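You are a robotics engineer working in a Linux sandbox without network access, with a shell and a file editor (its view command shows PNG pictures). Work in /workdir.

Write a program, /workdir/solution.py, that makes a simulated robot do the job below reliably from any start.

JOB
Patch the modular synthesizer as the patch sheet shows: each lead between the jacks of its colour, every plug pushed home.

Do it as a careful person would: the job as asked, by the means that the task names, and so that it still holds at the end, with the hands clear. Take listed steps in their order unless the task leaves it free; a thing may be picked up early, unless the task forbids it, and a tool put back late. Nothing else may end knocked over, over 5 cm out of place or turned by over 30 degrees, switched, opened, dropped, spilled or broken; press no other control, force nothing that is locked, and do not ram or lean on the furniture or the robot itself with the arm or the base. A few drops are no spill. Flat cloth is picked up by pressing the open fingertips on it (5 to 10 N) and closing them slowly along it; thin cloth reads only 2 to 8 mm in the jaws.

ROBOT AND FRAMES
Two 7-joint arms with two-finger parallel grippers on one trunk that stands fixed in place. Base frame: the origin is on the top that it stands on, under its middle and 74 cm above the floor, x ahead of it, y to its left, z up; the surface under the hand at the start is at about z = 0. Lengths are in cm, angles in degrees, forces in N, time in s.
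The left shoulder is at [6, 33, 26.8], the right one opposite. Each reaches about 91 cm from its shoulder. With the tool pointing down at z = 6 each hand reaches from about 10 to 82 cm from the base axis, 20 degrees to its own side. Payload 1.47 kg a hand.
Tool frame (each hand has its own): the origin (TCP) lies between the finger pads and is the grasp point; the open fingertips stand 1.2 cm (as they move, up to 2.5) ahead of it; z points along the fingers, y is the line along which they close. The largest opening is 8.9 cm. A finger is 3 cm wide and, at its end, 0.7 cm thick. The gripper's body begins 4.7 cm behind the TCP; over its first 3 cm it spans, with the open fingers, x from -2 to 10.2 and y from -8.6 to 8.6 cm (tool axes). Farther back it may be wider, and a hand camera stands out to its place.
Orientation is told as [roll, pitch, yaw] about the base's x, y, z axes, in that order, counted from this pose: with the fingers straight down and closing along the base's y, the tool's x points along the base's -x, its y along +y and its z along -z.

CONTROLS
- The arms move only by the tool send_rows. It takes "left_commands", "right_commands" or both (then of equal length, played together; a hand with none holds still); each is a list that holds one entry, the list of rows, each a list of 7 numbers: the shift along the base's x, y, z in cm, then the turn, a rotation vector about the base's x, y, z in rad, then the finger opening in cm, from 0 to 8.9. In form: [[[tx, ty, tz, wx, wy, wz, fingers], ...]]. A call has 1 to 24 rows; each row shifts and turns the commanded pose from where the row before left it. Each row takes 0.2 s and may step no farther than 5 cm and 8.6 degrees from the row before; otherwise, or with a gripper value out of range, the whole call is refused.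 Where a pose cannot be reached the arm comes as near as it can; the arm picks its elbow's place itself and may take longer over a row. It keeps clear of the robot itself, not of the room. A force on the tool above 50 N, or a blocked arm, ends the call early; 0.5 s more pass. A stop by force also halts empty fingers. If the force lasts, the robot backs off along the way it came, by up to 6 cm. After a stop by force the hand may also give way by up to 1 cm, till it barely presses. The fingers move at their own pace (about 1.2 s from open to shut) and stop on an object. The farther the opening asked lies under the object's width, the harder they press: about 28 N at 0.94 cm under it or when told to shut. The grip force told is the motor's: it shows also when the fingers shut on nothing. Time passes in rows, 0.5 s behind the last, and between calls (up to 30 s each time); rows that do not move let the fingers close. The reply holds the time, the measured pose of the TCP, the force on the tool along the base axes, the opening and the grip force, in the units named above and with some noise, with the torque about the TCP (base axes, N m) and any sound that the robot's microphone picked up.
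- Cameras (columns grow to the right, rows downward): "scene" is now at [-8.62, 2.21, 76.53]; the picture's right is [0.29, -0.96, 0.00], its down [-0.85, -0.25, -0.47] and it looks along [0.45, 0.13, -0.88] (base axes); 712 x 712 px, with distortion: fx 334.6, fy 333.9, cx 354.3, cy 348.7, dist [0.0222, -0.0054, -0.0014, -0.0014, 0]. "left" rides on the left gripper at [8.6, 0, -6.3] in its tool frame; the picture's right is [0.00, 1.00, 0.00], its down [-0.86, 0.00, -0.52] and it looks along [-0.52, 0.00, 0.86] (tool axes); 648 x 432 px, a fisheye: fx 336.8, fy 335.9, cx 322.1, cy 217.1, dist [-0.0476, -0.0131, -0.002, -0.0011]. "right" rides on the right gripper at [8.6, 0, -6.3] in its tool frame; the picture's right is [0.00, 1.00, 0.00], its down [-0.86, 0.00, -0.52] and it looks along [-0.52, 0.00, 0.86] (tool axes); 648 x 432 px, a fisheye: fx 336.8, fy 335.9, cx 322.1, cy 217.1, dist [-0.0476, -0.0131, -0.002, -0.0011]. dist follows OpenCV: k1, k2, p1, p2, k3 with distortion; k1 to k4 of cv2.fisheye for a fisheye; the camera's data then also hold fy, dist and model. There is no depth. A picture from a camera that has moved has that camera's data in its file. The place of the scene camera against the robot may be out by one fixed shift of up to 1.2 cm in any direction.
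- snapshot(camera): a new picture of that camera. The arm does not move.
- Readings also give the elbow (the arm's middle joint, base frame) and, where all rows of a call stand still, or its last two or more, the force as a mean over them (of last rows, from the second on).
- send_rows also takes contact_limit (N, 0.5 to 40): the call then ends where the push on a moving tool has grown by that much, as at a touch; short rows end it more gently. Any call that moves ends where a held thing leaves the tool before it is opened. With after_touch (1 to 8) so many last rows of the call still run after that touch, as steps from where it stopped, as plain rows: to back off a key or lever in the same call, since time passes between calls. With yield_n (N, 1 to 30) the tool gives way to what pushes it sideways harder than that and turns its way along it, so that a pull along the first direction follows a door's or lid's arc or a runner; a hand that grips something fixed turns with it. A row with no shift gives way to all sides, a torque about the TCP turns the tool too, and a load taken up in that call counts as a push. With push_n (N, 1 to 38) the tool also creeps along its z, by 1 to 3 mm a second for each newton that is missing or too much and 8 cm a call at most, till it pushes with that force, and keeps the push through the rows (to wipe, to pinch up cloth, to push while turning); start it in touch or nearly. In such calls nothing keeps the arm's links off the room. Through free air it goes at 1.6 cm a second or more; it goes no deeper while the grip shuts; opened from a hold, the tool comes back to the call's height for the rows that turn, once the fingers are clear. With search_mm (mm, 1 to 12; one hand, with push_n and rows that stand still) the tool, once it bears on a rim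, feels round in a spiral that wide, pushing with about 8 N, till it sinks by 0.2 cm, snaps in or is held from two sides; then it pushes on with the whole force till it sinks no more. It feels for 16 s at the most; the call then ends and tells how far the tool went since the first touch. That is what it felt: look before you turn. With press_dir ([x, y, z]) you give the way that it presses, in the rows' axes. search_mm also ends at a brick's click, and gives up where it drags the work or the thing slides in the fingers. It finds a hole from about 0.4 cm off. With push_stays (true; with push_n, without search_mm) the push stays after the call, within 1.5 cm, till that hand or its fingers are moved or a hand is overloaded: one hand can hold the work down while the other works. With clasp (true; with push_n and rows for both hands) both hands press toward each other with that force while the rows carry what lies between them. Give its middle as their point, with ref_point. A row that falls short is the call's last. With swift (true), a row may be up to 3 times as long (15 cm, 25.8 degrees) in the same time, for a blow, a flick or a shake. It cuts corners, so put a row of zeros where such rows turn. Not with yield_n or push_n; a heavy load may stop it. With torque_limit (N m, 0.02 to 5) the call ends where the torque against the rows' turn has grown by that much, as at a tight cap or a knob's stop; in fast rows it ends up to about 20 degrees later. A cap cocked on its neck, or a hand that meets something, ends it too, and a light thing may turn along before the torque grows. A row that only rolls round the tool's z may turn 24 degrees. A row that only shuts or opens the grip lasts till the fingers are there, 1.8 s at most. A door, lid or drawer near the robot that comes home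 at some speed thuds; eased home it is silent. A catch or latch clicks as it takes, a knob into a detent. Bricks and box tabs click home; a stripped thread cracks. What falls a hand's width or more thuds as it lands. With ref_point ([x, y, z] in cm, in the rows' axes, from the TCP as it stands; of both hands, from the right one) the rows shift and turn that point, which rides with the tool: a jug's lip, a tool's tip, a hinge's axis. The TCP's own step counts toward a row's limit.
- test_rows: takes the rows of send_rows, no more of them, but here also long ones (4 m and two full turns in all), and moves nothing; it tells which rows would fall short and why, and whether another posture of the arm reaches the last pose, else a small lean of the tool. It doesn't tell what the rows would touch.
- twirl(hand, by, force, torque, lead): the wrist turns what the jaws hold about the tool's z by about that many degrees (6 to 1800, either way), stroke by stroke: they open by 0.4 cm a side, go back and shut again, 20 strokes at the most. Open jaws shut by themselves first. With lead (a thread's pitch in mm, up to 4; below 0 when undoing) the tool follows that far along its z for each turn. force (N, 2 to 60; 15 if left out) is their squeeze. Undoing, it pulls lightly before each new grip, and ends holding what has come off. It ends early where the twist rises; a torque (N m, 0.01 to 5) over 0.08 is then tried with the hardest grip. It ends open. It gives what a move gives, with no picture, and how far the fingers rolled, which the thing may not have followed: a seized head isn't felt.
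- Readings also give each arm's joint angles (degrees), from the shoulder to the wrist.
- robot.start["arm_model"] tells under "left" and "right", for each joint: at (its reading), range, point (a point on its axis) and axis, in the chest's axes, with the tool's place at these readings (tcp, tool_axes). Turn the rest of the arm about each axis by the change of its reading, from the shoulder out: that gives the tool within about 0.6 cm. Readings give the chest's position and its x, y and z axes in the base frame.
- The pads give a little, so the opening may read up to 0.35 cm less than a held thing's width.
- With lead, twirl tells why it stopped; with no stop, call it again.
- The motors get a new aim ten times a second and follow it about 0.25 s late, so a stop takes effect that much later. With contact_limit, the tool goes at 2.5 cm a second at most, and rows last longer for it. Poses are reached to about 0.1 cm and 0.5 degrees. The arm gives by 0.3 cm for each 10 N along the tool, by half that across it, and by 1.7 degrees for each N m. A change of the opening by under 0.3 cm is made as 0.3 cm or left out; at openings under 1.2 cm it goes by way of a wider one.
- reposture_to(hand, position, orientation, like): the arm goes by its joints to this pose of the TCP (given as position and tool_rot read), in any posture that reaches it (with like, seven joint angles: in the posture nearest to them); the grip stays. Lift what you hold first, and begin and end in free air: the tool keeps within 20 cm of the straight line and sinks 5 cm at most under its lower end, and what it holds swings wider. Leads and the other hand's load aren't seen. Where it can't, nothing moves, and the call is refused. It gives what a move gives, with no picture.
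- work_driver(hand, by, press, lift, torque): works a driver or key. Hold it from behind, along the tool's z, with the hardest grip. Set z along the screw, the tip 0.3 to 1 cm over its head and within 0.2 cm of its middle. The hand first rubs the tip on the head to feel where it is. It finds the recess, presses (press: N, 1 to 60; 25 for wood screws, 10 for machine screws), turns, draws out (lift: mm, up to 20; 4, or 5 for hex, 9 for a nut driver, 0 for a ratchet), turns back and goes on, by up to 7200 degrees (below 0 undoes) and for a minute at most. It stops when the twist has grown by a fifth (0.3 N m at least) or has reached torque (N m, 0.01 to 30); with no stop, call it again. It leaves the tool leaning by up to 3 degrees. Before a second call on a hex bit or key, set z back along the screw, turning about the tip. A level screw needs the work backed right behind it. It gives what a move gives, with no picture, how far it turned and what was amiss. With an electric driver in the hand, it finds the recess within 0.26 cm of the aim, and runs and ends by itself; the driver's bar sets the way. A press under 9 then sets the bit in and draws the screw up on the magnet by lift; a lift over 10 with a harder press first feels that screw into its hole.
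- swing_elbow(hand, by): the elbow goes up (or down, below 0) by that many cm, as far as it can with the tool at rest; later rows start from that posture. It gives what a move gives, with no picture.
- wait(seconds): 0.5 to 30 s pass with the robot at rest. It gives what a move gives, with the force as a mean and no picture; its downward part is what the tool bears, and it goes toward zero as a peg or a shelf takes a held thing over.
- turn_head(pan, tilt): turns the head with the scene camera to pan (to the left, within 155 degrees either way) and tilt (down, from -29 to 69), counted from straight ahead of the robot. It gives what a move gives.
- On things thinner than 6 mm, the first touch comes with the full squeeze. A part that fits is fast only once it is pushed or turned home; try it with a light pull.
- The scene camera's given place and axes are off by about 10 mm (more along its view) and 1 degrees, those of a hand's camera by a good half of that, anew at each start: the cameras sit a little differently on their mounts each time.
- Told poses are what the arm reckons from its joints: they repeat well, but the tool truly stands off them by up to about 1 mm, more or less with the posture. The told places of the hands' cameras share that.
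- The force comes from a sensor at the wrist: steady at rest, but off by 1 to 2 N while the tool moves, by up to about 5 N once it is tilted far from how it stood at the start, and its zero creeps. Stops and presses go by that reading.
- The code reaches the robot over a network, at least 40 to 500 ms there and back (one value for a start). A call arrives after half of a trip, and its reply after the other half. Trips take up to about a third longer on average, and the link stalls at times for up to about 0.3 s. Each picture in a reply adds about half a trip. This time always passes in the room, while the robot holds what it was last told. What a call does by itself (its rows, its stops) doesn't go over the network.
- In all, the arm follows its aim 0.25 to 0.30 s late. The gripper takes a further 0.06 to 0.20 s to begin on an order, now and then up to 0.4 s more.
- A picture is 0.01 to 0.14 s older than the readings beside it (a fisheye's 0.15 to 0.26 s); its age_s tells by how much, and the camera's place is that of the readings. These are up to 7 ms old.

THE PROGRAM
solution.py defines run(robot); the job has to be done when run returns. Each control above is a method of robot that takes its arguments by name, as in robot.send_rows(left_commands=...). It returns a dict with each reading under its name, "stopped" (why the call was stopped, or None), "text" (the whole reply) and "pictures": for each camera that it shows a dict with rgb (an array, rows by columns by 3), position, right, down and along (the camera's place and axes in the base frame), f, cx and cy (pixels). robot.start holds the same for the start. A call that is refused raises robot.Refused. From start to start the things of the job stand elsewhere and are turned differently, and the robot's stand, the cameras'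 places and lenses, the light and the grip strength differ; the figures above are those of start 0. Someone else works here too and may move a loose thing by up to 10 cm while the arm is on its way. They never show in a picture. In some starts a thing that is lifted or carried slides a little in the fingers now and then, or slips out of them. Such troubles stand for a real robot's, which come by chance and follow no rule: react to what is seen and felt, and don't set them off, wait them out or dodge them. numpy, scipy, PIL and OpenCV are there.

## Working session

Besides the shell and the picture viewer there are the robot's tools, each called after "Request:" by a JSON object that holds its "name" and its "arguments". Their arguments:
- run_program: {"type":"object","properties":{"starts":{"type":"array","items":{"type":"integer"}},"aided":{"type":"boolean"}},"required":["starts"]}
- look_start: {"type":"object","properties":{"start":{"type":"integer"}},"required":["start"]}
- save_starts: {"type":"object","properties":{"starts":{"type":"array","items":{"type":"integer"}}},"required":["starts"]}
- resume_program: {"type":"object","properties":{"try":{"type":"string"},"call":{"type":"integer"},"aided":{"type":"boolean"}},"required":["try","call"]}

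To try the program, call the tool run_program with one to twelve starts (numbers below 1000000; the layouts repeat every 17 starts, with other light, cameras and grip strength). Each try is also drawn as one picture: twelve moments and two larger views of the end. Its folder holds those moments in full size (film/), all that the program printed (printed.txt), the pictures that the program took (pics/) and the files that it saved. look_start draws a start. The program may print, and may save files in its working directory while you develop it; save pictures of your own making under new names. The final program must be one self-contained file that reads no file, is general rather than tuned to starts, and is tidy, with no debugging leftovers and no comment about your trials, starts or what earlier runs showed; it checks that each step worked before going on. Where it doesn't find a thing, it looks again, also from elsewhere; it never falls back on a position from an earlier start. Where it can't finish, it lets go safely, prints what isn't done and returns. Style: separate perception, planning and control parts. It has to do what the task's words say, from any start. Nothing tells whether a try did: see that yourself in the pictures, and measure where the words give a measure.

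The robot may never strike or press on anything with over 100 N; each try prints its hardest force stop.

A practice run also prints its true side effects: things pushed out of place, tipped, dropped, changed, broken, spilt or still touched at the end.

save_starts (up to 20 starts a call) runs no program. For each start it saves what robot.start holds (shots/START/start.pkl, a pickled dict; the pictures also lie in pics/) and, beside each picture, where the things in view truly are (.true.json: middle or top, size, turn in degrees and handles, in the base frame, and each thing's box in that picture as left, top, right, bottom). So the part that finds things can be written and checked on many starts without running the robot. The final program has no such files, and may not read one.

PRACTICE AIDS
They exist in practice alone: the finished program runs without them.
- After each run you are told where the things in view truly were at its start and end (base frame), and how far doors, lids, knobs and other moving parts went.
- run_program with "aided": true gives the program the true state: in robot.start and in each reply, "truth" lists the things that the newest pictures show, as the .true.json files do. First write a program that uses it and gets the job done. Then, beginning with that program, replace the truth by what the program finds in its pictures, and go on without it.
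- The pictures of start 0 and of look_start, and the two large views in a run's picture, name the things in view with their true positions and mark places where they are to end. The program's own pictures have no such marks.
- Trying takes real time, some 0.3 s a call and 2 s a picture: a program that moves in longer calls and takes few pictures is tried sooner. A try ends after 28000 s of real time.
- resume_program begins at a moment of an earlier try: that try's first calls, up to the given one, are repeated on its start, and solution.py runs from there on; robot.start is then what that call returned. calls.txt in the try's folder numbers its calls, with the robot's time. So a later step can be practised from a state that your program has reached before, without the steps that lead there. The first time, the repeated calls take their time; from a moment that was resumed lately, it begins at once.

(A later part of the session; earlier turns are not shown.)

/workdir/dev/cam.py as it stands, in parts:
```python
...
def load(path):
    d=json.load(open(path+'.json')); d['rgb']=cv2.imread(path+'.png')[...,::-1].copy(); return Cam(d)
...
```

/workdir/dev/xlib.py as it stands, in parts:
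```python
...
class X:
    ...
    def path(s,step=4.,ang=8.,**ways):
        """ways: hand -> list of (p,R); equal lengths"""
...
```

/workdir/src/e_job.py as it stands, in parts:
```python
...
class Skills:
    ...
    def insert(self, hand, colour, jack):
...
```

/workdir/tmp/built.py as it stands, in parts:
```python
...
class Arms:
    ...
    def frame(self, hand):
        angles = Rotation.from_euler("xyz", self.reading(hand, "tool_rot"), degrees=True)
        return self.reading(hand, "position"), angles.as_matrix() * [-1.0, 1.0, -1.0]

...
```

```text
Mishap: the plug slipped out of the right hand
Mishap: the green lead lies out of reach
Mishap: the green lead lies out of reach
Mishap: the green lead lies out of reach
Mishap: the green lead lies out of reach
Mishap: the green lead lies out of reach
Mishap: the green lead lies out of reach
Mishap: the green lead lies out of reach
Mishap: the green lead lies out of reach
Mishap: the green lead lies out of reach
Mishap: the green lead lies out of reach
Mishap: the green lead lies out of reach
Mishap: the green lead lies out of reach
Mishap: the free blue plug does not show hanging still
Mishap: the left hand cannot get at the free blue plug
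Mishap: the free blue plug does not show hanging still
Mishap: the left hand cannot get at the free blue plug
Mishap: the free blue plug does not show hanging still
Mishap: the right hand cannot get at the free green plug
Mishap: the right hand cannot get at the free green plug
Mishap: the pin did not find its jack
  [inject] green second call 771
  [injected drop] left [  32.02   33.4    13.38 -165.1   -32.9 ] call 774
  [width after] 0.32
Mishap: injected
Mishap: the green plug does not sit well in the left hand
Not done: the blue lead is not patched.
Not done: the green lead is not patched.
cpu 124.0 t 1358.3

start 12: the program ran to its end; ended at 1721 s after 996 calls; force stops 0; side effects: none; picture: runs/037_start12/film.png
truly, at the start (base frame, cm): red patch lead middle [30.4, 55.4, 0.8]; red plug middle [20.7, 57.5, 1.1], turned -90.0 degrees; red plug middle [20.7, 53.5, 1.1], turned -90.0 degrees; yellow patch lead middle [30.4, 47.5, 0.8]; yellow plug middle [20.7, 49.5, 1.1], turned -90.0 degrees; yellow plug middle [20.7, 45.5, 1.1], turned -90.0 degrees; green patch lead middle [31.0, -5.0, 0.8]; green plug middle [21.4, -2.2, 1.1], turned -95.0 degrees; green plug middle [21.1, -6.2, 1.1], turned -95.0 degrees; blue patch lead middle [30.2, -13.0, 0.8]; blue plug middle [20.7, -10.2, 1.1], turned -95.0 degrees; blue plug middle [20.4, -14.2, 1.1], turned -95.0 degrees; purple patch lead middle [29.6, -20.9, 0.8]; purple plug middle [20.0, -18.1, 1.1], turned -95.0 degrees; purple plug middle [19.7, -22.1, 1.1], turned -95.0 degrees; teal t-shirt middle [32.3, 73.2, 4.8], its own corners (two of the hem, then the upper outer ends) [[33.1, 63.8, 0.7], [30.4, 74.2, 0.6], [45.2, 65.1, 1.6], [26.3, 66.3, 0.5]], the middle of its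 top edge [35.5, 84.2, 0.9], 12% lying open
truly, at the end (base frame, cm): red patch lead middle [34.1, -18.3, 1.3]; red plug middle [25.8, -13.9, 1.1], turned 162.0 degrees; red plug middle [38.1, -23.0, 1.3], turned 34.0 degrees; yellow patch lead middle [18.3, 16.0, 8.0]; yellow plug middle [16.7, 25.4, 6.4], turned 126.0 degrees; yellow plug middle [25.7, 10.8, 6.4], turned -62.0 degrees; green patch lead middle [21.5, 12.0, 8.1]; green plug middle [23.9, 16.1, 6.4], turned -43.0 degrees; green plug middle [27.5, 5.6, 6.4], turned 76.0 degrees; blue patch lead middle [22.4, 3.6, 7.0]; blue plug middle [29.3, 0.3, 6.4], turned 83.0 degrees; blue plug middle [21.9, 9.6, 6.4], turned -101.0 degrees; purple patch lead middle [21.7, 0.2, 6.3]; purple plug middle [25.5, -1.0, 6.4], turned 96.0 degrees; purple plug middle [23.7, 4.3, 6.4], turned -156.0 degrees; teal t-shirt middle [32.3, 73.2, 4.8], its own corners (two of the hem, then the upper outer ends) [[33.1, 63.8, 0.7], [30.4, 74.2, 0.6], [45.2, 65.1, 1.6], [26.3, 66.3, 0.5]], the middle of its top edge [35.5, 84.2, 0.9], 12% lying open
faults {'red': 'second', 'green': 'badgrip', 'blue': 'carry_b'}
  [inject] blue carry_b call 101
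  [injected drop] left [  27.15   25.69   20.04 -149.1   -33.1 ] call 102
  [width after] 0.0
Mishap: the plug slipped out of the left hand
Mishap: the pin did not find its jack
Mishap: the left hand missed the blue plug
  [inject] red second call 401
  [injected drop] left [  28.27   37.27   14.62 -164.9   -29.9 ] call 404
  [width after] 0.0
Mishap: the plug slipped out of the left hand
Mishap: the free red plug does not show hanging still
Mishap: the free red plug does not show hanging still
Mishap: the pin did not find its jack
Mishap: the plug slipped out of the left hand
Mishap: the right hand missed the green plug
Mishap: the right hand missed the green plug
Mishap: the right hand missed the green plug
Mishap: the right hand missed the green plug
Mishap: the right hand missed the green plug
Mishap: the right hand missed the green plug
Mishap: the right hand missed the green plug
Mishap: the right hand missed the green plug
Mishap: the right hand missed the green plug
Mishap: the right hand missed the green plug
Mishap: the right hand missed the green plug
Mishap: the right hand missed the green plug
Mishap: the free red plug does not show hanging still
Mishap: the free red plug does not show hanging still
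Mishap: the left hand did not get where it should
Mishap: the free red plug does not show hanging still
Mishap: the free red plug does not show hanging still
Mishap: the free red plug does not show hanging still
Mishap: the free red plug does not show hanging still
Mishap: the free green plug does not show hanging still
  [inject] green badgrip call 888
Mishap: the free green plug does not show hanging still
Mishap: the free green plug does not show hanging still
Mishap: the free green plug does not show hanging still
Not done: the red lead is not patched.
cpu 172.5 t 1720.5

start 13: the program ran to its end; ended at 1391 s after 837 calls; force stops 0; side effects: none; picture: runs/037_start13/film.png
truly, at the start (base frame, cm): red patch lead middle [25.4, 60.5, 0.8]; red plug middle [15.7, 62.5, 1.1], turned -90.0 degrees; red plug middle [15.7, 58.5, 1.1], turned -90.0 degrees; yellow patch lead middle [25.4, 52.5, 0.8]; yellow plug middle [15.7, 54.5, 1.1], turned -90.0 degrees; yellow plug middle [15.7, 50.5, 1.1], turned -90.0 degrees; green patch lead middle [25.4, 1.5, 0.8]; green plug middle [15.7, 3.5, 1.1], turned -90.0 degrees; green plug middle [15.6, -0.5, 1.1], turned -90.0 degrees; blue patch lead middle [25.4, -6.5, 0.8]; blue plug middle [15.6, -4.5, 1.1], turned -90.0 degrees; blue plug middle [15.6, -8.5, 1.1], turned -90.0 degrees; purple patch lead middle [25.4, -14.5, 0.8]; purple plug middle [15.6, -12.5, 1.1], turned -90.0 degrees; purple plug middle [15.6, -16.5, 1.1], turned -90.0 degrees; teal t-shirt middle [27.3, 78.2, 4.8], its own corners (two of the hem, then the upper outer ends) [[28.1, 68.8, 0.7], [25.4, 79.2, 0.6], [40.2, 70.1, 1.6], [21.3, 71.3, 0.5]], the middle of its top edge [30.5, 89.2, 0.9], 12% lying open
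truly, at the end (base frame, cm): red patch lead middle [22.0, 37.6, 13.0]; red plug middle [17.4, 30.3, 6.4], turned -35.0 degrees; red plug middle [21.1, 41.5, 6.4], turned 105.0 degrees; yellow patch lead middle [17.7, 32.9, 8.6]; yellow plug middle [17.1, 41.4, 6.4], turned 113.0 degrees; yellow plug middle [21.6, 24.8, 6.4], turned -95.0 degrees; green patch lead middle [18.7, 24.1, 10.2]; green plug middle [21.4, 30.4, 6.5], turned -143.0 degrees; green plug middle [21.7, 19.3, 6.4], turned -95.0 degrees; blue patch lead middle [15.5, 18.4, 6.6]; blue plug middle [21.9, 13.7, 6.4], turned 90.0 degrees; blue plug middle [17.6, 24.7, 6.4], turned -174.0 degrees; purple patch lead middle [17.8, 20.7, 8.5]; purple plug middle [22.2, 26.8, 6.0], turned -133.0 degrees; purple plug middle [17.9, 13.6, 6.4], turned -120.0 degrees; teal t-shirt middle [27.3, 78.2, 4.8], its own corners (two of the hem, then the upper outer ends) [[28.1, 68.8, 0.7], [25.4, 79.2, 0.6], [40.2, 70.1, 1.6], [21.3, 71.3, 0.5]], the middle of its top edge [30.5, 89.2, 0.9], 12% lying open
faults {'purple': 'second', 'red': 'badgrip', 'green': 'lift'}
  [inject] purple second call 62
  [injected drop] left [  19.21   25.49   18.51 -157.5   -34.  ] call 63
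  [width after] 0.0
Mishap: the plug slipped out of the left hand
Mishap: the right hand cannot get at the free purple plug
Mishap: the free purple plug does not show hanging still
Mishap: the pin did not find its jack
Mishap: the pin did not find its jack
Mishap: the pin did not find its jack
  [inject] red badgrip call 401
  [inject] green lift call 468
  [injected drop] right [ 29.51  -0.42  44.85 -95.5    2.6 ] call 469
  [width after] 0.0
Mishap: the plug slipped out of the right hand
Mishap: the right hand did not get where it should
Mishap: the free green plug does not show hanging still
Mishap: the free purple plug does not show hanging still
Mishap: the right hand missed the purple plug
Mishap: the jacks do not show where they were
Mishap: the jacks do not show where they were
Mishap: the pin did not find its jack
Mishap: the panel does not show
Mishap: the left hand did not get the yellow cable by itself
Not done: the purple lead is not patched.
cpu 134.0 t 1391.2

start 15: the program ran to its end; ended at 1508 s after 738 calls; force stops 0; side effects: synth green lead is still touched; picture: runs/037_start15/film.png
truly, at the start (base frame, cm): red patch lead middle [30.4, 60.4, 0.8]; red plug middle [20.7, 62.5, 1.1], turned -90.0 degrees; red plug middle [20.7, 58.5, 1.1], turned -90.0 degrees; yellow patch lead middle [30.4, 52.5, 0.8]; yellow plug middle [20.7, 54.5, 1.1], turned -90.0 degrees; yellow plug middle [20.7, 50.5, 1.1], turned -90.0 degrees; green patch lead middle [30.7, -1.1, 0.8]; green plug middle [21.3, 2.4, 1.1], turned -99.0 degrees; green plug middle [20.7, -1.5, 1.1], turned -99.0 degrees; blue patch lead middle [29.4, -9.0, 0.8]; blue plug middle [20.1, -5.5, 1.1], turned -99.0 degrees; blue plug middle [19.5,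 -9.4, 1.1], turned -99.0 degrees; purple patch lead middle [28.1, -16.9, 0.8]; purple plug middle [18.8, -13.4, 1.1], turned -99.0 degrees; purple plug middle [18.2, -17.3, 1.1], turned -99.0 degrees; patch sheet middle [57.1, 20.0, 13.3], turned -87.0 degrees
truly, at the end (base frame, cm): red patch lead middle [21.6, 36.3, 6.9]; red plug middle [22.7, 29.5, 6.4], turned -31.0 degrees; red plug middle [27.1, 40.5, 6.4], turned 106.0 degrees; yellow patch lead middle [17.6, -22.8, 1.0]; green patch lead middle [29.3, -2.7, 6.3]; green plug middle [25.5, -13.1, 1.1], turned -4.0 degrees; green plug middle [29.4, 0.1, 1.1], turned -25.0 degrees; blue patch lead middle [28.3, -11.8, 1.2]; blue plug middle [33.1, -5.8, 1.3], turned 162.0 degrees; blue plug middle [28.8, -2.8, 1.1], turned 147.0 degrees; purple patch lead middle [19.4, 15.5, 6.2]; purple plug middle [22.1, 12.9, 6.4], turned 76.0 degrees; purple plug middle [22.3, 18.4, 6.4], turned -126.0 degrees; wide lead tray middle [27.3, -8.6, 0.5], turned -99.0 degrees; orange polishing cloth middle [31.1, -33.5, 1.7], its own corners [[24.6, -27.3, 0.1], [22.1, -34.9, 0.6], [39.2, -35.6, 0.1], [35.6, -24.4, 0.1]], 26% lying open; modular synthesizer middle [27.4, 26.6, 3.3], turned -92.0 degrees
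 lead up
Mishap: no place was found to hold the lead up
Mishap: no place was found to hold the lead up
Mishap: no place was found to hold the lead up
Mishap: no place was found to hold the lead up
Mishap: no place was found to hold the lead up
Mishap: no place was found to hold the lead up
Mishap: no place was found to hold the lead up
  [inject] red badgrip call 335
Mishap: the free green plug does not show hanging still
Mishap: the right hand cannot get at the free green plug
Mishap: the pin did not find its jack
Mishap: the plug slipped out of the left hand
Mishap: the blue plug is not where it was
Mishap: the right hand did not get where it should
Mishap: the right hand did not get where it should
Mishap: no place was found to hold the lead up
Mishap: no place was found to hold the lead up
Mishap: no place was found to hold the lead up
Mishap: no place was found to hold the lead up
Mishap: no place was found to hold the lead up
Mishap: no place was found to hold the lead up
Mishap: no place was found to hold the lead up
Mishap: no place was found to hold the lead up
Mishap: no place was found to hold the lead up
Mishap: the right hand did not get where it should
Mishap: the right hand did not get where it should
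Mishap: the right hand did not get where it should
Mishap: the right hand did not get where it should
Mishap: the right hand did not get where it should
Mishap: the right hand did not get where it should
Mishap: the right hand did not get where it should
Mishap: the right hand did not get where it should
Mishap: the right hand did not get where it should
Mishap: the right hand did not get where it should
Mishap: the right hand did not get where it should
Mishap: the right hand did not get where it should
Mishap: the right hand did not get where it should
Mishap: the right hand did not get where it should
Mishap: the right hand did not get where it should
Mishap: the right hand did not get where it should
Mishap: the right hand did not get where it should
Mishap: the right hand did not get where it should
Mishap: the right hand did not get where it should
Mishap: the right hand did not get where it should
Mishap: the right hand did not get where it should
Mishap: the right hand did not get where it should
Mishap: the right hand did not get where it should
Mishap: the right hand did not get where it should
Not done: the blue lead is not patched.
Not done: the yellow lead is not patched.
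Not done: the green lead is not patched.
cpu 377.2 t 1508.1
```

```bash
cd /workdir; cat dev/notes.py; python - <<'E'
import pickle
log=pickle.load(open('/workdir/runs/037_start2/log.pkl','rb'))
for n,kw,d in log[40:60]:
    if n=='snapshot': print([t for t in d['truth'] if 'plug' in t['name']][:2]); break
E
cat > dev/hangs.py <<'E'
import sys,pickle,glob,numpy as np
np.set_printoptions(precision=1,suppress=True,linewidth=220)
for run in sys.argv[1:]:
    log=pickle.load(open(run+'/log.pkl','rb')); notes=pickle.load(open(run+'/notes.pkl','rb'))
    print(run); last=None
    for i,n in enumerate(notes):
        if n['name']!='take_other_end': continue
        s=[m for m in notes[i:] if m['name']=='sight' and n['n0']<=m['n0']<=n['n1']]
        if not s: continue
        s=s[0]; holder,colour=n['args'][1:3]
        d=[d for k,kw,d in log[:s['n0']+1] if 'left_position' in d][-1]
        T=[t for k,kw,e in log[s['n0']+1:s['n1']+1] if k=='snapshot' for t in e.get('truth',[]) if t['name']==colour+' plug']
        T=[t for t in T if t['centre'][2]<40]
        g=s['held'][holder]
        print(' ',n['n0'],colour,holder,np.array(d[holder+'_position']),np.array(d[holder+'_tool_rot'])[2],'grip',None if g is None else (g[1][[0,2]],round(np.degrees(np.arctan2(g[2][0],g[2][2])))),
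          'pred',s['args'][3][1],'true',np.array(T[-1]['centre']) if T else None,'seen',(s['out'][1],s['out'][2]) if 'out' in s else None,(n.get('error') or 'ok')[8:45])
E
python dev/hangs.py runs/037_start2 runs/037_start8 runs/037_start7
```

```text
import sys,pickle,numpy as np
np.set_printoptions(precision=2,suppress=True,linewidth=250)
def fmt(x):
    if isinstance(x,tuple) and x and isinstance(x[0],str) and x[0] in('Plug','Panel','Sheet','Mount'): return x[0][:2]+str(x[1])+(str(x[2]) if x[0]=='Plug' else '' if x[0]=='Mount' else '%.1f'%x[2])
    if isinstance(x,dict) and any(isinstance(v,np.ndarray) and v.ndim==2 for v in x.values()): return str({k:round(float(np.linalg.norm(v[:,:2]-[6,33],axis=1).min()),1) for k,v in x.items()})
    if isinstance(x,np.ndarray) and x.ndim==2: return 'pts'
    if isinstance(x,(list,tuple)): return '('+','.join(fmt(y) for y in x)+')'
    if isinstance(x,(float,np.floating)): return '%.2f'%x
    if isinstance(x,str) and x in('Skills','Scout','View'): return ''
    return str(x)
if __name__=='__main__':
    run=sys.argv[1]; skip=set('place_synth view_from rest sheet_views check_grip close_on confirm_panel find_lying find_sheet stands_in fit_panel fitted_to modules_agree has_good_grip peck feel_grip'.split())
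    lo,hi=(int(sys.argv[2]),int(sys.argv[3])) if len(sys.argv)>3 else (0,1e9)
    for n in pickle.load(open(run+'/notes.pkl','rb')):
        if n['name'] in skip or not lo<=n['n0']<=hi: continue
        a=[x for x in n['args'] if isinstance(x,str) or (isinstance(x,tuple) and x and isinstance(x[0],int))]
        print(n['n0'],n['n1'],'t%.0f+%.0f'%(n['t0'],n['t1']-n['t0']),n['name'],fmt(a),'->',fmt(n.get('out')) if 'error' not in n else n['error'])
[{'name': 'red plug', 'centre': [15.6, 67.5, 1.1], 'size': [1.1, 1.1, 5.1], 'yaw': -90.0, 'tilt': 90, 'foot_top_z': [0.5, 1.6]}, {'name': 'red plug', 'centre': [15.6, 63.5, 1.1], 'size': [1.1, 1.1, 5.1], 'yaw': -90.0, 'tilt': 90, 'foot_top_z': [0.5, 1.6]}]
runs/037_start2
  36 purple right [33.   0.3 46.5] 159.9 grip (array([-0.1,  4. ]), 30) pred [29.3  1.7 15.7] true [28.8  2.  16.6] seen (array([28.9,  2. , 15.5]), array([ 0.1,  0. , -1. ])) 
  50 purple left [33.   0.3 46.6] 160.2 grip (array([0.8, 3.7]), 37) pred [29.2  1.7 15.8] true [29.3  0.2 18.2] seen (array([29.6, -0.5, 17.5]), array([ 0.2, -0.6, -0.7])) the right hand cannot get at the free
  58 purple left [33.   0.2 46.5] -150.2 grip (array([0.8, 3.7]), 37) pred [29.5 -1.8 15.7] true [29.7 -2.1 18.1] seen (array([30.3, -2.3, 17.3]), array([ 0.5, -0.2, -0.8])) the right hand cannot get at the free
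  68 purple left [33.   0.3 46.5] 120.0 grip (array([0.8, 3.7]), 37) pred [31.   3.8 15.7] true [30.   2.9 18.1] seen (array([29.7,  2.1, 17.3]), array([-0.2, -0.6, -0.8])) the right hand cannot get at the free
  78 purple left [33.   0.3 46.5] -175.0 grip (array([0.8, 3.7]), 37) pred [29.  -0.1 15.7] true [29.1 -0.4 18. ] seen (array([29.6, -1. , 17.4]), array([ 0.4, -0.5, -0.8])) the right hand cannot get at the free
  86 purple left [38.   3.3 46.5] 159.9 grip (array([0.8, 3.7]), 37) pred [34.3  4.7 15.7] true [33.5  3.5 18.1] seen (array([33.8,  2.7, 17.4]), array([ 0.2, -0.6, -0.8])) the right hand cannot get at the free
  98 purple left [38.   3.3 46.5] -150.5 grip (array([0.8, 3.7]), 37) pred [34.5  1.3 15.7] true [34.7  0.9 18. ] seen (array([35.3,  0.6, 17.2]), array([ 0.5, -0.2, -0.8])) the right hand cannot get at the free
  108 purple left [38.1  3.3 46.5] -175.2 grip (array([0.8, 3.7]), 37) pred [34.1  2.9 15.7] true [34.3  1.5 18.1] seen (array([34.9,  0.9, 17.4]), array([ 0.4, -0.4, -0.8])) the right hand cannot get at the free
  118 purple left [28.9 -2.7 46.5] 159.9 grip (array([0.8, 3.7]), 37) pred [25.2 -1.4 15.7] true [25.4 -2.1 18. ] seen (array([25.6, -2.9, 17.3]), array([ 0.2, -0.6, -0.8])) the right hand cannot get at the free
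  128 purple left [29.  -2.7 46.5] 159.9 grip (array([0.8, 3.7]), 37) pred [25.2 -1.3 15.7] true [25.4 -2.1 18. ] seen (array([25.6, -2.8, 17.2]), array([ 0.2, -0.6, -0.8])) the right hand cannot get at the free
  152 blue right [33.   0.3 46.5] 160.4 grip (array([-0.1,  4. ]), 30) pred [29.3  1.6 15.7] true [28.4  1.8 16.9] seen (array([28.5,  1.8, 15.8]), array([ 0., -0., -1.])) 
  199 yellow left [38.   3.3 46.5] 159.9 grip (array([-0.1,  4. ]), 30) pred [34.3  4.7 15.7] true [33.8  4.9 16.7] seen (array([33.9,  4.9, 15.7]), array([ 0.,  0., -1.])) 
  259 red left [33.   0.3 46.5] 159.9 grip (array([-0.1,  4. ]), 30) pred [29.3  1.7 15.7] true [28.4  1.7 16.2] seen (array([28.4,  1.7, 15.2]), array([ 0.,  0., -1.])) 
  315 green right [33.   0.2 46.5] 160.0 grip (array([-0.1,  3.9]), 30) pred [29.2  1.6 15.7] true [28.2  0.9 16.2] seen (array([28.3,  0.7, 15. ]), array([ 0. , -0.1, -1. ])) 
  409 purple right [33.   0.3 46.5] 160.0 grip (array([1.8, 2.3]), 90) pred [29.3  1.7 15.6] true [37.   0.7 18. ] seen None the free purple plug does not show ha
  425 purple right [33.   0.3 46.5] -150.2 grip (array([1.8, 2.3]), 90) pred [29.5 -1.7 15.7] true [29.9  0.8 16.6] seen (array([30. ,  0. , 15.7]), array([ 0.1, -0.6, -0.8])) 
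  445 purple left [33.   0.2 46.5] 160.0 grip (array([0.6, 3.7]), 33) pred [29.2  1.6 15.7] true [29.6 -0.3 18.4] seen (array([29.9, -1.1, 17.8]), array([ 0.2, -0.6, -0.7])) the right hand cannot get at the free
  455 purple left [33.   0.3 46.5] -150.2 grip (array([0.6, 3.7]), 33) pred [29.5 -1.7 15.7] true [30.4 -2.4 18.5] seen (array([31. , -2.7, 17.7]), array([ 0.5, -0.2, -0.8])) the right hand cannot get at the free
  465 purple left [33.   0.3 46.5] 119.8 grip (array([0.6, 3.7]), 33) pred [31.   3.8 15.7] true [29.8  2.1 18.4] seen (array([29.6,  1.3, 17.7]), array([-0.3, -0.6, -0.8])) the right hand cannot get at the free
  473 purple left [33.   0.3 46.5] -175.1 grip (array([0.6, 3.7]), 33) pred [29.  -0.  15.7] true [29.5 -0.9 18.4] seen (array([30. , -1.6, 17.8]), array([ 0.4, -0.5, -0.8])) the right hand cannot get at the free
  481 purple left [38.   3.3 46.4] 160.2 grip (array([0.6, 3.7]), 33) pred [34.3  4.6 15.6] true [33.7  2.6 18.4] seen (array([33.9,  1.7, 17.7]), array([ 0.2, -0.6, -0.8])) the right hand cannot get at the free
  491 purple left [38.   3.3 46.5] -175.3 grip (array([0.6, 3.7]), 33) pred [34.   3.  15.7] true [34.4  1.8 18.4] seen (array([34.9,  1.2, 17.7]), array([ 0.4, -0.4, -0.8])) the right hand cannot get at the free
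  499 purple left [38.   3.3 46.5] 119.8 grip (array([0.6, 3.7]), 33) pred [36.   6.8 15.7] true [34.8  5.1 18.4] seen (array([34.5,  4.2, 17.7]), array([-0.3, -0.5, -0.8])) 
  530 blue right [33.   0.4 46.5] 160.0 grip (array([-0.1,  3.9]), 30) pred [29.3  1.7 15.7] true [31.9  3.  18.5] seen None the free blue plug does not show hang
  546 blue right [33.1  0.3 46.4] -150.1 grip (array([-0.1,  3.9]), 30) pred [29.6 -1.7 15.6] true [30.7  1.3 18.5] seen None the free blue plug does not show hang
  562 blue right [33.   0.3 46.5] 120.1 grip (array([-0.1,  3.9]), 30) pred [31.   3.8 15.7] true [33.6  2.7 18.6] seen (array([33.1,  2.4, 17.6]), array([-0.4, -0.3, -0.9])) 
runs/037_start8
  35 purple right [33.  -6.7 46.5] 160.0 grip (array([-0.1,  4. ]), 30) pred [29.2 -5.3 15.7] true [28.7 -5.  16.7] seen (array([28.8, -5.2, 15.4]), array([ 0., -0., -1.])) 
  95 blue right [33.  -6.6 46.5] 160.0 grip (array([-0.1,  4. ]), 30) pred [29.2 -5.2 15.7] true [28.5 -5.  17. ] seen (array([28.7, -5.1, 15.7]), array([ 0.1,  0. , -1. ])) 
  133 blue left [33.  -6.7 46.5] 160.1 grip (array([0.5, 3.7]), 32) pred [29.2 -5.3 15.7] true [30.9 -4.  19. ] seen (array([31. , -4.5, 18.1]), array([ 0. , -0.5, -0.8])) the right hand cannot get at the free
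  141 blue left [33.  -6.7 46.5] -149.8 grip (array([0.5, 3.7]), 32) pred [29.5 -8.7 15.7] true [29.5 -6.  18.8] seen (array([30. , -6.2, 17.9]), array([ 0.4, -0.2, -0.9])) the right hand cannot get at the free
  151 blue left [33.  -6.7 46.5] -174.7 grip (array([0.5, 3.7]), 32) pred [29.  -7.1 15.7] true [29.5 -5.8 18.9] seen (array([30. , -6.3, 18. ]), array([ 0.4, -0.4, -0.8])) the right hand cannot get at the free
  159 blue left [33.  -6.7 46.5] -174.7 grip (array([0.5, 3.7]), 32) pred [29.  -7.1 15.7] true [29.5 -5.8 18.9] seen (array([29.9, -6.2, 18. ]), array([ 0.3, -0.4, -0.9])) the right hand cannot get at the free
  169 blue left [38.  -3.7 46.5] -150.1 grip (array([0.5, 3.7]), 32) pred [34.6 -5.7 15.6] true [34.1 -3.4 18.8] seen (array([34.7, -3.8, 17.9]), array([ 0.5, -0.3, -0.8])) the right hand cannot get at the free
  185 blue left [38.  -3.7 46.5] 120.2 grip (array([0.5, 3.7]), 32) pred [36.  -0.2 15.7] true [38.  -0.2 18.8] seen (array([37.7, -0.8, 17.9]), array([-0.3, -0.5, -0.8])) the right hand cannot get at the free
  193 blue left [37.9 -3.7 46.5] 120.2 grip (array([0.5, 3.7]), 32) pred [35.9 -0.3 15.7] true [38.  -0.2 18.8] seen None the free blue plug does not show hang
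  225 yellow left [33.  -6.6 46.5] 159.9 grip (array([-0.1,  4. ]), 30) pred [29.3 -5.3 15.7] true [28.6 -4.3 16.9] seen (array([28.6, -4.2, 15.7]), array([ 0.1, -0. , -1. ])) 
  278 red left [33.  -6.4 46.4] 160.0 grip (array([-0.,  4.]), 30) pred [29.3 -5.1 15.6] true [28.4 -5.  16.2] seen (array([28.4, -5. , 15.1]), array([ 0.,  0., -1.])) 
  291 red left [33.  -6.6 46.5] -150.0 grip (array([-0.,  4.]), 30) pred [29.5 -8.6 15.7] true [29.6 -9.5 16.4] seen (array([29.4, -9.3, 15.3]), array([-0.2,  0.1, -1. ])) 
  358 green right [32.9 -6.7 46.5] 159.7 grip (array([-0.4,  4.1]), 30) pred [29.2 -5.3 15.7] true [28.  -5.5 16.1] seen (array([28.1, -5.7, 14.7]), array([ 0., -0., -1.])) 
  372 green left [33.1 -6.6 46.5] 159.7 grip (array([0.7, 3.7]), 33) pred [29.3 -5.2 15.7] true [29.7 -6.3 18.7] seen (array([30.2, -6.9, 18. ]), array([ 0.4, -0.6, -0.7])) the right hand cannot get at the free
  380 green left [33.  -6.6 46.5] -150.1 grip (array([0.7, 3.7]), 33) pred [29.5 -8.6 15.7] true [29.9 -8.3 18.6] seen (array([30.6, -8.3, 17.7]), array([ 0.6,  0. , -0.8])) 
  505 green left [33.1 -6.5 46.5] 120.2 grip (array([0.7, 3.7]), 33) pred [31.1 -3.1 15.7] true [31.  -4.3 17.3] seen (array([31.7, -3.9, 16.5]), array([ 0.6,  0.4, -0.7])) 
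  588 blue right [33.  -6.6 46.5] 159.7 grip (array([0.9, 3.3]), 60) pred [29.2 -5.2 15.7] true [29.6 -7.  18.3] seen (array([30.1, -6.7, 17.2]), array([ 0.4,  0.4, -0.9])) the left hand cannot get at the free 
  598 blue right [33.1 -6.6 46.5] -149.9 grip (array([0.9, 3.3]), 60) pred [29.6 -8.6 15.7] true [31.1 -9.1 18.2] seen None the free blue plug does not show hang
  614 blue right [33.  -6.6 46.6] 120.0 grip (array([0.9, 3.3]), 60) pred [31.  -3.1 15.8] true [30.1 -5.5 18.3] seen None the free blue plug does not show hang
  630 blue right [33.  -6.6 46.6] -174.9 grip (array([0.9, 3.3]), 60) pred [29.  -6.9 15.8] true [30.2 -8.1 18.3] seen None the free blue plug does not show hang
  646 blue right [38.  -3.6 46.5] 159.8 grip (array([0.9, 3.3]), 60) pred [34.3 -2.2 15.7] true [34.5 -4.4 18.1] seen (array([35. , -4.2, 17. ]), array([ 0.3,  0.3, -0.9])) the left hand cannot get at the free 
  658 blue right [38.  -3.6 46.5] -149.7 grip (array([0.9, 3.3]), 60) pred [34.6 -5.6 15.7] true [36.1 -6.1 18.2] seen (array([36.2, -5.5, 17.1]), array([ 0. ,  0.6, -0.8])) the left hand cannot get at the free 
  668 blue right [38.  -3.6 46.5] 120.2 grip (array([0.9, 3.3]), 60) pred [36.  -0.1 15.7] true [35.2 -2.4 18.1] seen (array([35.8, -2.5, 16.9]), array([ 0.5,  0. , -0.9])) 
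  682 blue left [33.  -6.7 46.5] 160.0 grip (array([0.9, 3.8]), 39) pred [29.2 -5.3 15.7] true [30.1 -7.7 21.3] seen (array([30.6, -7.1, 20.5]), array([ 0.4,  0.5, -0.8])) 
runs/037_start7
  60 purple right [33.  -6.  46.5] -150.2 grip (array([-0. ,  4.2]), 30) pred [29.5 -8.  15.7] true [30.5 -9.6 16.9] seen None the free purple plug does not show ha
  76 purple right [33.  -6.  46.5] -174.8 grip (array([-0. ,  4.2]), 30) pred [29.  -6.3 15.7] true [30.5 -9.6 16.9] seen None the free purple plug does not show ha
  92 purple right [38.  -2.9 46.5] 120.2 grip (array([-0. ,  4.2]), 30) pred [36.   0.6 15.7] true [34.8 -0.7 16.8] seen (array([34.8, -0.8, 15.7]), array([ 0., -0., -1.])) 
  160 purple left [32.9 -5.8 46.5] -150.1 grip (array([0.7, 3.7]), 33) pred [29.5 -7.9 15.7] true [30.8 -8.5 20. ] seen (array([31.4, -8. , 19.1]), array([ 0.5,  0.4, -0.8])) 
  279 blue right [33.  -6.  46.5] 160.3 grip (array([-0.1,  4. ]), 30) pred [29.2 -4.6 15.7] true [28.5 -4.4 17. ] seen (array([28.5, -4.5, 15.8]), array([ 0.1,  0. , -1. ])) 
  292 blue left [33.  -6.  46.5] -150.0 grip (array([0.8, 3.7]), 37) pred [29.5 -8.  15.7] true [30.6 -9.5 19.2] seen (array([ 31.2, -10. ,  18.4]), array([ 0.6, -0.4, -0.7])) the right hand cannot get at the free
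  301 blue left [33.  -6.  46.5] 119.8 grip (array([0.8, 3.7]), 37) pred [31.  -2.6 15.7] true [29.9 -3.9 19.1] seen (array([29.5, -4.6, 18.4]), array([-0.3, -0.6, -0.8])) the right hand cannot get at the free
  309 blue left [33.  -6.  46.5] -175.4 grip (array([0.8, 3.7]), 37) pred [29.  -6.3 15.7] true [29.4 -7.2 19. ] seen (array([29.7, -7.9, 18.1]), array([ 0.3, -0.6, -0.8])) the right hand cannot get at the free
  317 blue left [38.  -2.9 46.5] 159.7 grip (array([0.8, 3.7]), 37) pred [34.3 -1.5 15.7] true [33.8 -3.2 18.9] seen (array([33.9, -3.9, 18.1]), array([ 0.1, -0.6, -0.8])) the right hand cannot get at the free
  327 blue left [38.  -3.  46.5] -175.1 grip (array([0.8, 3.7]), 37) pred [34.  -3.3 15.7] true [34.3 -4.2 18.9] seen (array([34.7, -4.9, 18.1]), array([ 0.3, -0.6, -0.8])) the right hand cannot get at the free
  335 blue left [38.  -3.  46.5] 120.0 grip (array([0.8, 3.7]), 37) pred [36.   0.5 15.7] true [34.8 -1.1 18.9] seen None the free blue plug does not show hang
  351 blue left [38.  -3.  46.5] -175.0 grip (array([0.8, 3.7]), 37) pred [34.  -3.3 15.7] true [34.4 -4.1 18.8] seen (array([34.7, -4.7, 18.1]), array([ 0.4, -0.6, -0.8])) the right hand cannot get at the free
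  359 blue left [29.  -8.9 46.4] 160.1 grip (array([0.8, 3.7]), 37) pred [25.2 -7.6 15.6] true [25.5 -8.7 18.7] seen (array([25.6, -9.5, 17.9]), array([ 0.1, -0.6, -0.8])) the right hand cannot get at the free
  373 blue left [29.  -9.  46.5] -149.6 grip (array([0.8, 3.7]), 37) pred [ 25.6 -11.1  15.7] true [ 26.5 -11.5  18.7] seen (array([ 27. , -11.9,  17.8]), array([ 0.5, -0.2, -0.9])) the right hand cannot get at the free
  397 yellow left [32.9 -6.  46.5] 160.3 grip (array([-0.1,  4. ]), 30) pred [29.2 -4.6 15.7] true [28.5 -3.6 16.8] seen (array([28.6, -3.7, 15.6]), array([ 0., -0., -1.])) 
  410 yellow right [33.  -6.  46.5] -150.3 grip (array([0.7, 3.7]), 35) pred [29.5 -8.  15.7] true [30.2 -5.9 19. ] seen None the free yellow plug does not show ha
  427 yellow right [33.  -6.1 46.5] 119.8 grip (array([0.7, 3.7]), 35) pred [31.  -2.6 15.7] true [32.9 -3.4 18.8] seen None the free yellow plug does not show ha
  443 yellow right [33.  -6.  46.5] -175.0 grip (array([0.7, 3.7]), 35) pred [29.  -6.4 15.7] true [30.9 -4.4 18.9] seen (array([31.5, -3.9, 18. ]), array([ 0.5,  0.3, -0.8])) the left hand cannot get at the free 
  451 yellow right [38.  -3.  46.4] 159.8 grip (array([0.7, 3.7]), 35) pred [34.2 -1.6 15.6] true [36.2 -0.9 18.7] seen (array([36.8, -0.9, 17.7]), array([ 0.5, -0. , -0.9])) the left hand missed the yellow plug'
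  464 yellow right [38.  -3.  46.5] -150.1 grip (array([0.7, 3.7]), 35) pred [34.6 -4.9 15.7] true [35.6 -2.3 18.7] seen (array([35.8, -1.9, 17.7]), array([ 0.3,  0.5, -0.8])) the left hand cannot get at the free 
  472 yellow right [38.  -3.  46.5] 120.0 grip (array([0.7, 3.7]), 35) pred [36.   0.4 15.7] true [37.7 -0.5 18.7] seen (array([38.3, -0.9, 17.8]), array([ 0.5, -0.4, -0.8])) 
  651 red left [32.9 -6.1 46.5] 160.3 grip (array([-0.,  4.]), 30) pred [29.1 -4.8 15.7] true [28.3 -4.8 16.1] seen (array([28.5, -5. , 15.1]), array([ 0.1, -0.1, -1. ])) 
  710 green right [33.  -6.  46.5] 160.5 grip (array([-0.1,  4. ]), 30) pred [29.3 -4.7 15.7] true [28.3 -5.3 16.3] seen (array([28.3, -5.4, 15.1]), array([ 0.1, -0. , -1. ])) 
  779 blue right [33.  -5.9 46.5] 160.1 grip (array([-0.1,  4. ]), 30) pred [29.3 -4.5 15.7] true [29.6 -3.2 23.2] seen (array([30. , -3.7, 22.6]), array([ 0.3, -0.6, -0.8])) 
  795 blue right [33.  -5.9 46.5] 160.0 grip (array([-0.1,  4. ]), 30) pred [29.2 -4.6 15.6] true [30.1 -3.1 23.2] seen (array([29.8, -4. , 22.1]), array([-0.2, -0.6, -0.8])) 
```

```bash
cd /workdir; cat > dev/grips.py <<'E'
import sys,pickle,glob,numpy as np
sys.path.insert(0,'dev'); from data import frame
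np.set_printoptions(precision=2,suppress=True,linewidth=220)
def true_grip(log,i,hand,colour):
    d=[d for k,kw,d in log[:i+1] if 'left_position' in d][-1]; p,R=frame(d,hand)
    T=[t for t in log[i][2].get('truth',[]) if t['name']==colour+' plug']
    if not T: return None
    t=min(T,key=lambda t:np.linalg.norm(t['centre']-p)); c=(np.array(t['centre'])-p)@R
    return c,t.get('tilt',0),t.get('yaw')
if __name__=='__main__':
  for run in sys.argv[1:]:
    log=pickle.load(open(run+'/log.pkl','rb')); notes=pickle.load(open(run+'/notes.pkl','rb')); print(run)
    for i,n in enumerate(notes):
        if n['name']!='insert' or 'error' not in n or 'slipped' in n['error'] or 'cannot get' in n['error']: continue
        b=[m for m in notes[i:] if m['name']=='barrel_ends' and n['n0']<=m['n0']<=n['n1']]
        if not b: continue
        b=b[0]; hand,colour,jack=n['args'][1:4]; g=b['held'][hand]; g2=n['held'][hand]
        f=lambda g:None if g is None else ((g[1]-1.15*g[2]),round(np.degrees(np.arctan2(g[2][0],g[2][2]))))
        print(' ',n['n0'],colour,hand,jack,'est',f(g),'ends',None if b['out'] is None else np.round(b['out'],2),'after',f(g2),'true',true_grip(log,b['n0'],hand,colour),n['error'][8:36])
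E
python dev/grips.py runs/037_start*
```

```text
runs/037_start0
  144 blue right (5, 0) est (array([-0.07, -0.  ,  2.73]), 33) ends [-0.4 -0.7] after (array([0.53, 0.01, 2.63]), 33) true (array([ 0.07, -0.28,  3.41]), 12, -58.0) the pin did not find its jac
  341 red right (2, 1) est (array([0.12, 0.  , 2.87]), 39) ends [-0.54 -0.74] after None true (array([-0.26, -0.18,  4.23]), 11, -34.0) the right hand missed the re
runs/037_start1
  378 green right (4, 0) est (array([-0.63, -0.  ,  3.32]), 24) ends [0.24 0.74] after None true (array([-0.64,  0.12,  3.04]), 9, 76.0) the right hand missed the gr
runs/037_start10
  125 blue right (5, 0) est (array([-0.73, -0.  ,  2.86]), 30) ends [ 0.02 -0.06] after (array([-0.48,  0.  ,  2.53]), 30) true (array([-0.54, -0.03,  2.77]), 13, 66.0) the pin did not find its jac
  170 blue right (5, 0) est (array([-0.48,  0.  ,  2.53]), 30) ends [ 0.04 -0.14] after (array([-0.5,  0. ,  2.5]), 30) true (array([-0.56, -0.07,  2.77]), 14, 51.0) the pin did not find its jac
  215 blue right (5, 0) est (array([-0.5,  0. ,  2.5]), 30) ends [ 0.   -0.28] after (array([-0.5,  0. ,  2.5]), 30) true (array([-0.56, -0.08,  2.72]), 14, 81.0) the pin did not find its jac
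  671 green right (4, 0) est (array([0.09, 0.  , 2.86]), 35) ends [-0.34 -0.66] after (array([-0.1 , -0.01,  3.69]), 35) true (array([0.27, 0.27, 3.54]), 12, 130.0) the pin did not find its jac
  771 green left (2, 0) est (array([ 0.01, -0.  ,  2.64]), 33) ends [0.08 0.42] after (array([-0.04, -0.  ,  2.57]), 33) true (array([ 0.06, -0.05,  2.64]), 7, -102.0) injected')
  777 green left (2, 0) est (array([-0.04, -0.  ,  2.57]), 33) ends [2.04 1.86] after (array([-1.15, -0.  ,  0.86]), 33) true (array([1.54, 0.22, 5.68]), 6, -84.0) the green plug does not sit 
runs/037_start12
  133 blue left (3, 1) est (array([-0.02,  0.  ,  2.8 ]), 33) ends [-0.26 -0.52] after (array([0.12, 0.  , 3.01]), 33) true (array([0.14, 0.15, 3.12]), 14, -109.0) the pin did not find its jac
  198 blue left (3, 1) est (array([0.12, 0.  , 3.01]), 33) ends [ 0.16 -0.02] after None true (array([0.22, 0.06, 2.94]), 25, -89.0) the left hand missed the blu
  475 red right (2, 1) est (array([ 0.02, -0.  ,  2.81]), 35) ends [-0.4 -0.7] after (array([0.07, 0.01, 3.39]), 35) true (array([ 0.19, -0.23,  3.37]), 12, -21.0) the pin did not find its jac
runs/037_start13
  109 purple right (5, 1) est (array([ 0.06, -0.  ,  2.96]), 39) ends [-0.36 -0.6 ] after (array([ 0.29, -0.  ,  3.24]), 39) true (array([0.32, 0.31, 3.37]), 10, -125.0) the pin did not find its jac
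  154 purple right (5, 1) est (array([ 0.29, -0.  ,  3.24]), 39) ends [ 0.02 -0.16] after (array([ 0.28, -0.  ,  3.23]), 39) true (array([0.34, 0.23, 3.3 ]), 10, -141.0) the pin did not find its jac
  199 purple right (5, 1) est (array([ 0.28, -0.  ,  3.23]), 39) ends [-0.02 -0.12] after (array([ 0.29, -0.  ,  3.24]), 39) true (array([0.33, 0.22, 3.36]), 9, -112.0) the pin did not find its jac
  655 purple right (5, 1) est (array([-0.66, -0.  ,  2.98]), 30) ends [ 0.   -0.08] after None true (array([-0.51,  0.06,  2.93]), 15, -81.0) the right hand missed the pu
  750 purple left (4, 1) est (array([0.09, 0.  , 2.76]), 35) ends [-0.02  0.3 ] after (array([0.1 , 0.  , 2.77]), 35) true (array([0.02, 0.09, 2.81]), 2, -77.0) the jacks do not show where 
  752 purple left (4, 1) est (array([0.1 , 0.  , 2.77]), 35) ends [0.   0.14] after (array([0.1 , 0.  , 2.77]), 35) true (array([0.13, 0.11, 2.82]), 2, -77.0) the jacks do not show where 
  754 purple left (4, 1) est (array([0.1 , 0.  , 2.77]), 35) ends [0.  0.5] after (array([0.1 , 0.  , 2.77]), 35) true (array([0.09, 0.04, 2.8 ]), 2, -77.0) the pin did not find its jac
runs/037_start15
  478 green right (4, 0) est (array([ 0.09, -0.  ,  2.73]), 35) ends [-0.76 -0.94] after (array([0.96, 0.01, 2.73]), 35) true (array([ 0.49, -0.25,  3.49]), 11, -64.0) the pin did not find its jac
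runs/037_start2
  209 yellow right (3, 0) est (array([ 0.07, -0.  ,  2.79]), 33) ends [ 0.   -0.06] after (array([ 0.07, -0.  ,  2.79]), 33) true (array([ 0.01, -0.04,  2.97]), 4, -93.0) the jacks do not show where 
runs/037_start3
  574 yellow left (0, 1) est (array([-0.03, -0.  ,  2.78]), 33) ends [-0.42 -0.62] after (array([0.15, 0.  , 1.99]), 90) true (array([0.34, 0.12, 3.36]), 13, 134.0) the yellow plug did not snap
  817 green right (4, 0) est (array([ 0.12, -0.  ,  2.87]), 39) ends [-0.42 -0.5 ] after (array([ 0.38, -0.  ,  3.19]), 39) true (array([0.42, 0.24, 3.2 ]), 9, -58.0) the pin did not find its jac
  897 green left (2, 0) est (array([-0.62,  0.  ,  3.02]), 30) ends [0.04 0.08] after (array([-0.64,  0.  ,  2.98]), 30) true (array([-0.34, -0.01,  2.91]), 7, 6.0) injected')
  903 green left (2, 0) est (array([-0.64,  0.  ,  2.98]), 30) ends [-0.9  -0.76] after (array([ 0.29, -0.04,  3.06]), 30) true (array([ 0.37, -0.16,  3.22]), 10, 1.0) the pin did not find its jac
  948 green left (2, 0) est (array([ 0.29, -0.04,  3.06]), 30) ends [ 0.18 -0.04] after None true (array([ 0.27, -0.26,  3.27]), 11, -30.0) the left hand missed the gre
runs/037_start4
  296 red right (2, 1) est (array([ 0.09, -0.  ,  2.9 ]), 36) ends [ 0.   -0.02] after (array([ 0.09, -0.  ,  2.9 ]), 36) true (array([ 0.05, -0.05,  2.98]), 2, -17.0) the jacks do not show where 
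  434 blue right (5, 0) est (array([-0.62,  0.  ,  3.05]), 30) ends [ 0.02 -0.06] after (array([-0.36,  0.02,  2.71]), 30) true (array([-0.42,  0.02,  2.9 ]), 7, -35.0) the pin did not find its jac
  480 blue right (5, 0) est (array([-0.36,  0.02,  2.71]), 30) ends [ 0.02 -0.18] after (array([-0.37,  0.02,  2.69]), 30) true (array([-0.52,  0.04,  2.87]), 9, -66.0) the pin did not find its jac
  525 blue right (5, 0) est (array([-0.37,  0.02,  2.69]), 30) ends [ 0.02 -0.28] after (array([-0.38,  0.02,  2.67]), 30) true (array([-0.53, -0.01,  2.85]), 9, -66.0) the pin did not find its jac
  740 red left (0, 0) est (array([ 0.1, -0. ,  2.8]), 36) ends [-0.32 -0.58] after (array([ 0.29, -0.  ,  3.06]), 36) true (array([ 0.23, -0.24,  3.26]), 11, -75.0) the panel does not show')
  742 red left (0, 0) est (array([ 0.29, -0.  ,  3.06]), 36) ends [-0.02 -0.18] after (array([ 0.31, -0.  ,  3.07]), 36) true (array([ 0.22, -0.22,  3.24]), 11, -60.0) the jacks do not show where 
  744 red left (0, 0) est (array([ 0.31, -0.  ,  3.07]), 36) ends [-0.02 -0.2 ] after (array([ 0.32, -0.  ,  3.09]), 36) true (array([ 0.2 , -0.28,  3.36]), 11, -10.0) the pin did not find its jac
runs/037_start5
  297 red right (2, 1) est (array([-0.02, -0.  ,  2.75]), 33) ends [-0.46 -0.62] after (array([ 0.23, -0.  ,  3.13]), 33) true (array([ 0.14, -0.31,  3.37]), 12, -1.0) the pin did not find its jac
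runs/037_start7
  102 purple right (5, 1) est (array([-0.6 ,  0.  ,  3.18]), 30) ends [ 0.   -0.04] after None true (array([-0.39, -0.04,  3.08]), 10, -160.0) the right hand missed the pu
  174 purple right (5, 1) est (array([ 0.03, -0.  ,  2.81]), 33) ends [-0.24 -0.58] after (array([0.52, 0.  , 2.52]), 33) true (array([ 0.2 , -0.23,  3.37]), 11, 146.0) the pin did not find its jac
  504 yellow left (0, 1) est (array([0.01, 0.  , 2.78]), 33) ends [-0.56 -0.7 ] after (array([0.32, 0.  , 3.25]), 33) true (array([0.18, 0.12, 3.42]), 7, -157.0) the pin did not find its jac
  561 yellow left (0, 1) est (array([0.32, 0.  , 3.25]), 33) ends [ 0.38 -0.02] after (array([0.15, 0.  , 1.99]), 90) true (array([-0.22,  0.11,  3.52]), 21, -137.0) the yellow plug did not snap
runs/037_start8
  392 green right (4, 0) est (array([0.03, 0.  , 2.86]), 36) ends [-0.42 -0.84] after (array([0.07, 0.01, 3.51]), 36) true (array([ 0.21, -0.18,  3.53]), 11, -16.0) the pin did not find its jac
  437 green right (4, 0) est (array([0.07, 0.01, 3.51]), 36) ends [0.08 0.22] after None true (array([-0.23,  0.13,  4.01]), 16, -21.0) the right hand missed the gr
  695 blue right (5, 0) est (array([ 0.01, -0.  ,  2.8 ]), 33) ends [-0.38 -0.46] after (array([-0.1 ,  0.01,  3.6 ]), 33) true (array([ 0.08, -0.18,  3.58]), 11, 138.0) the pin did not find its jac
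```

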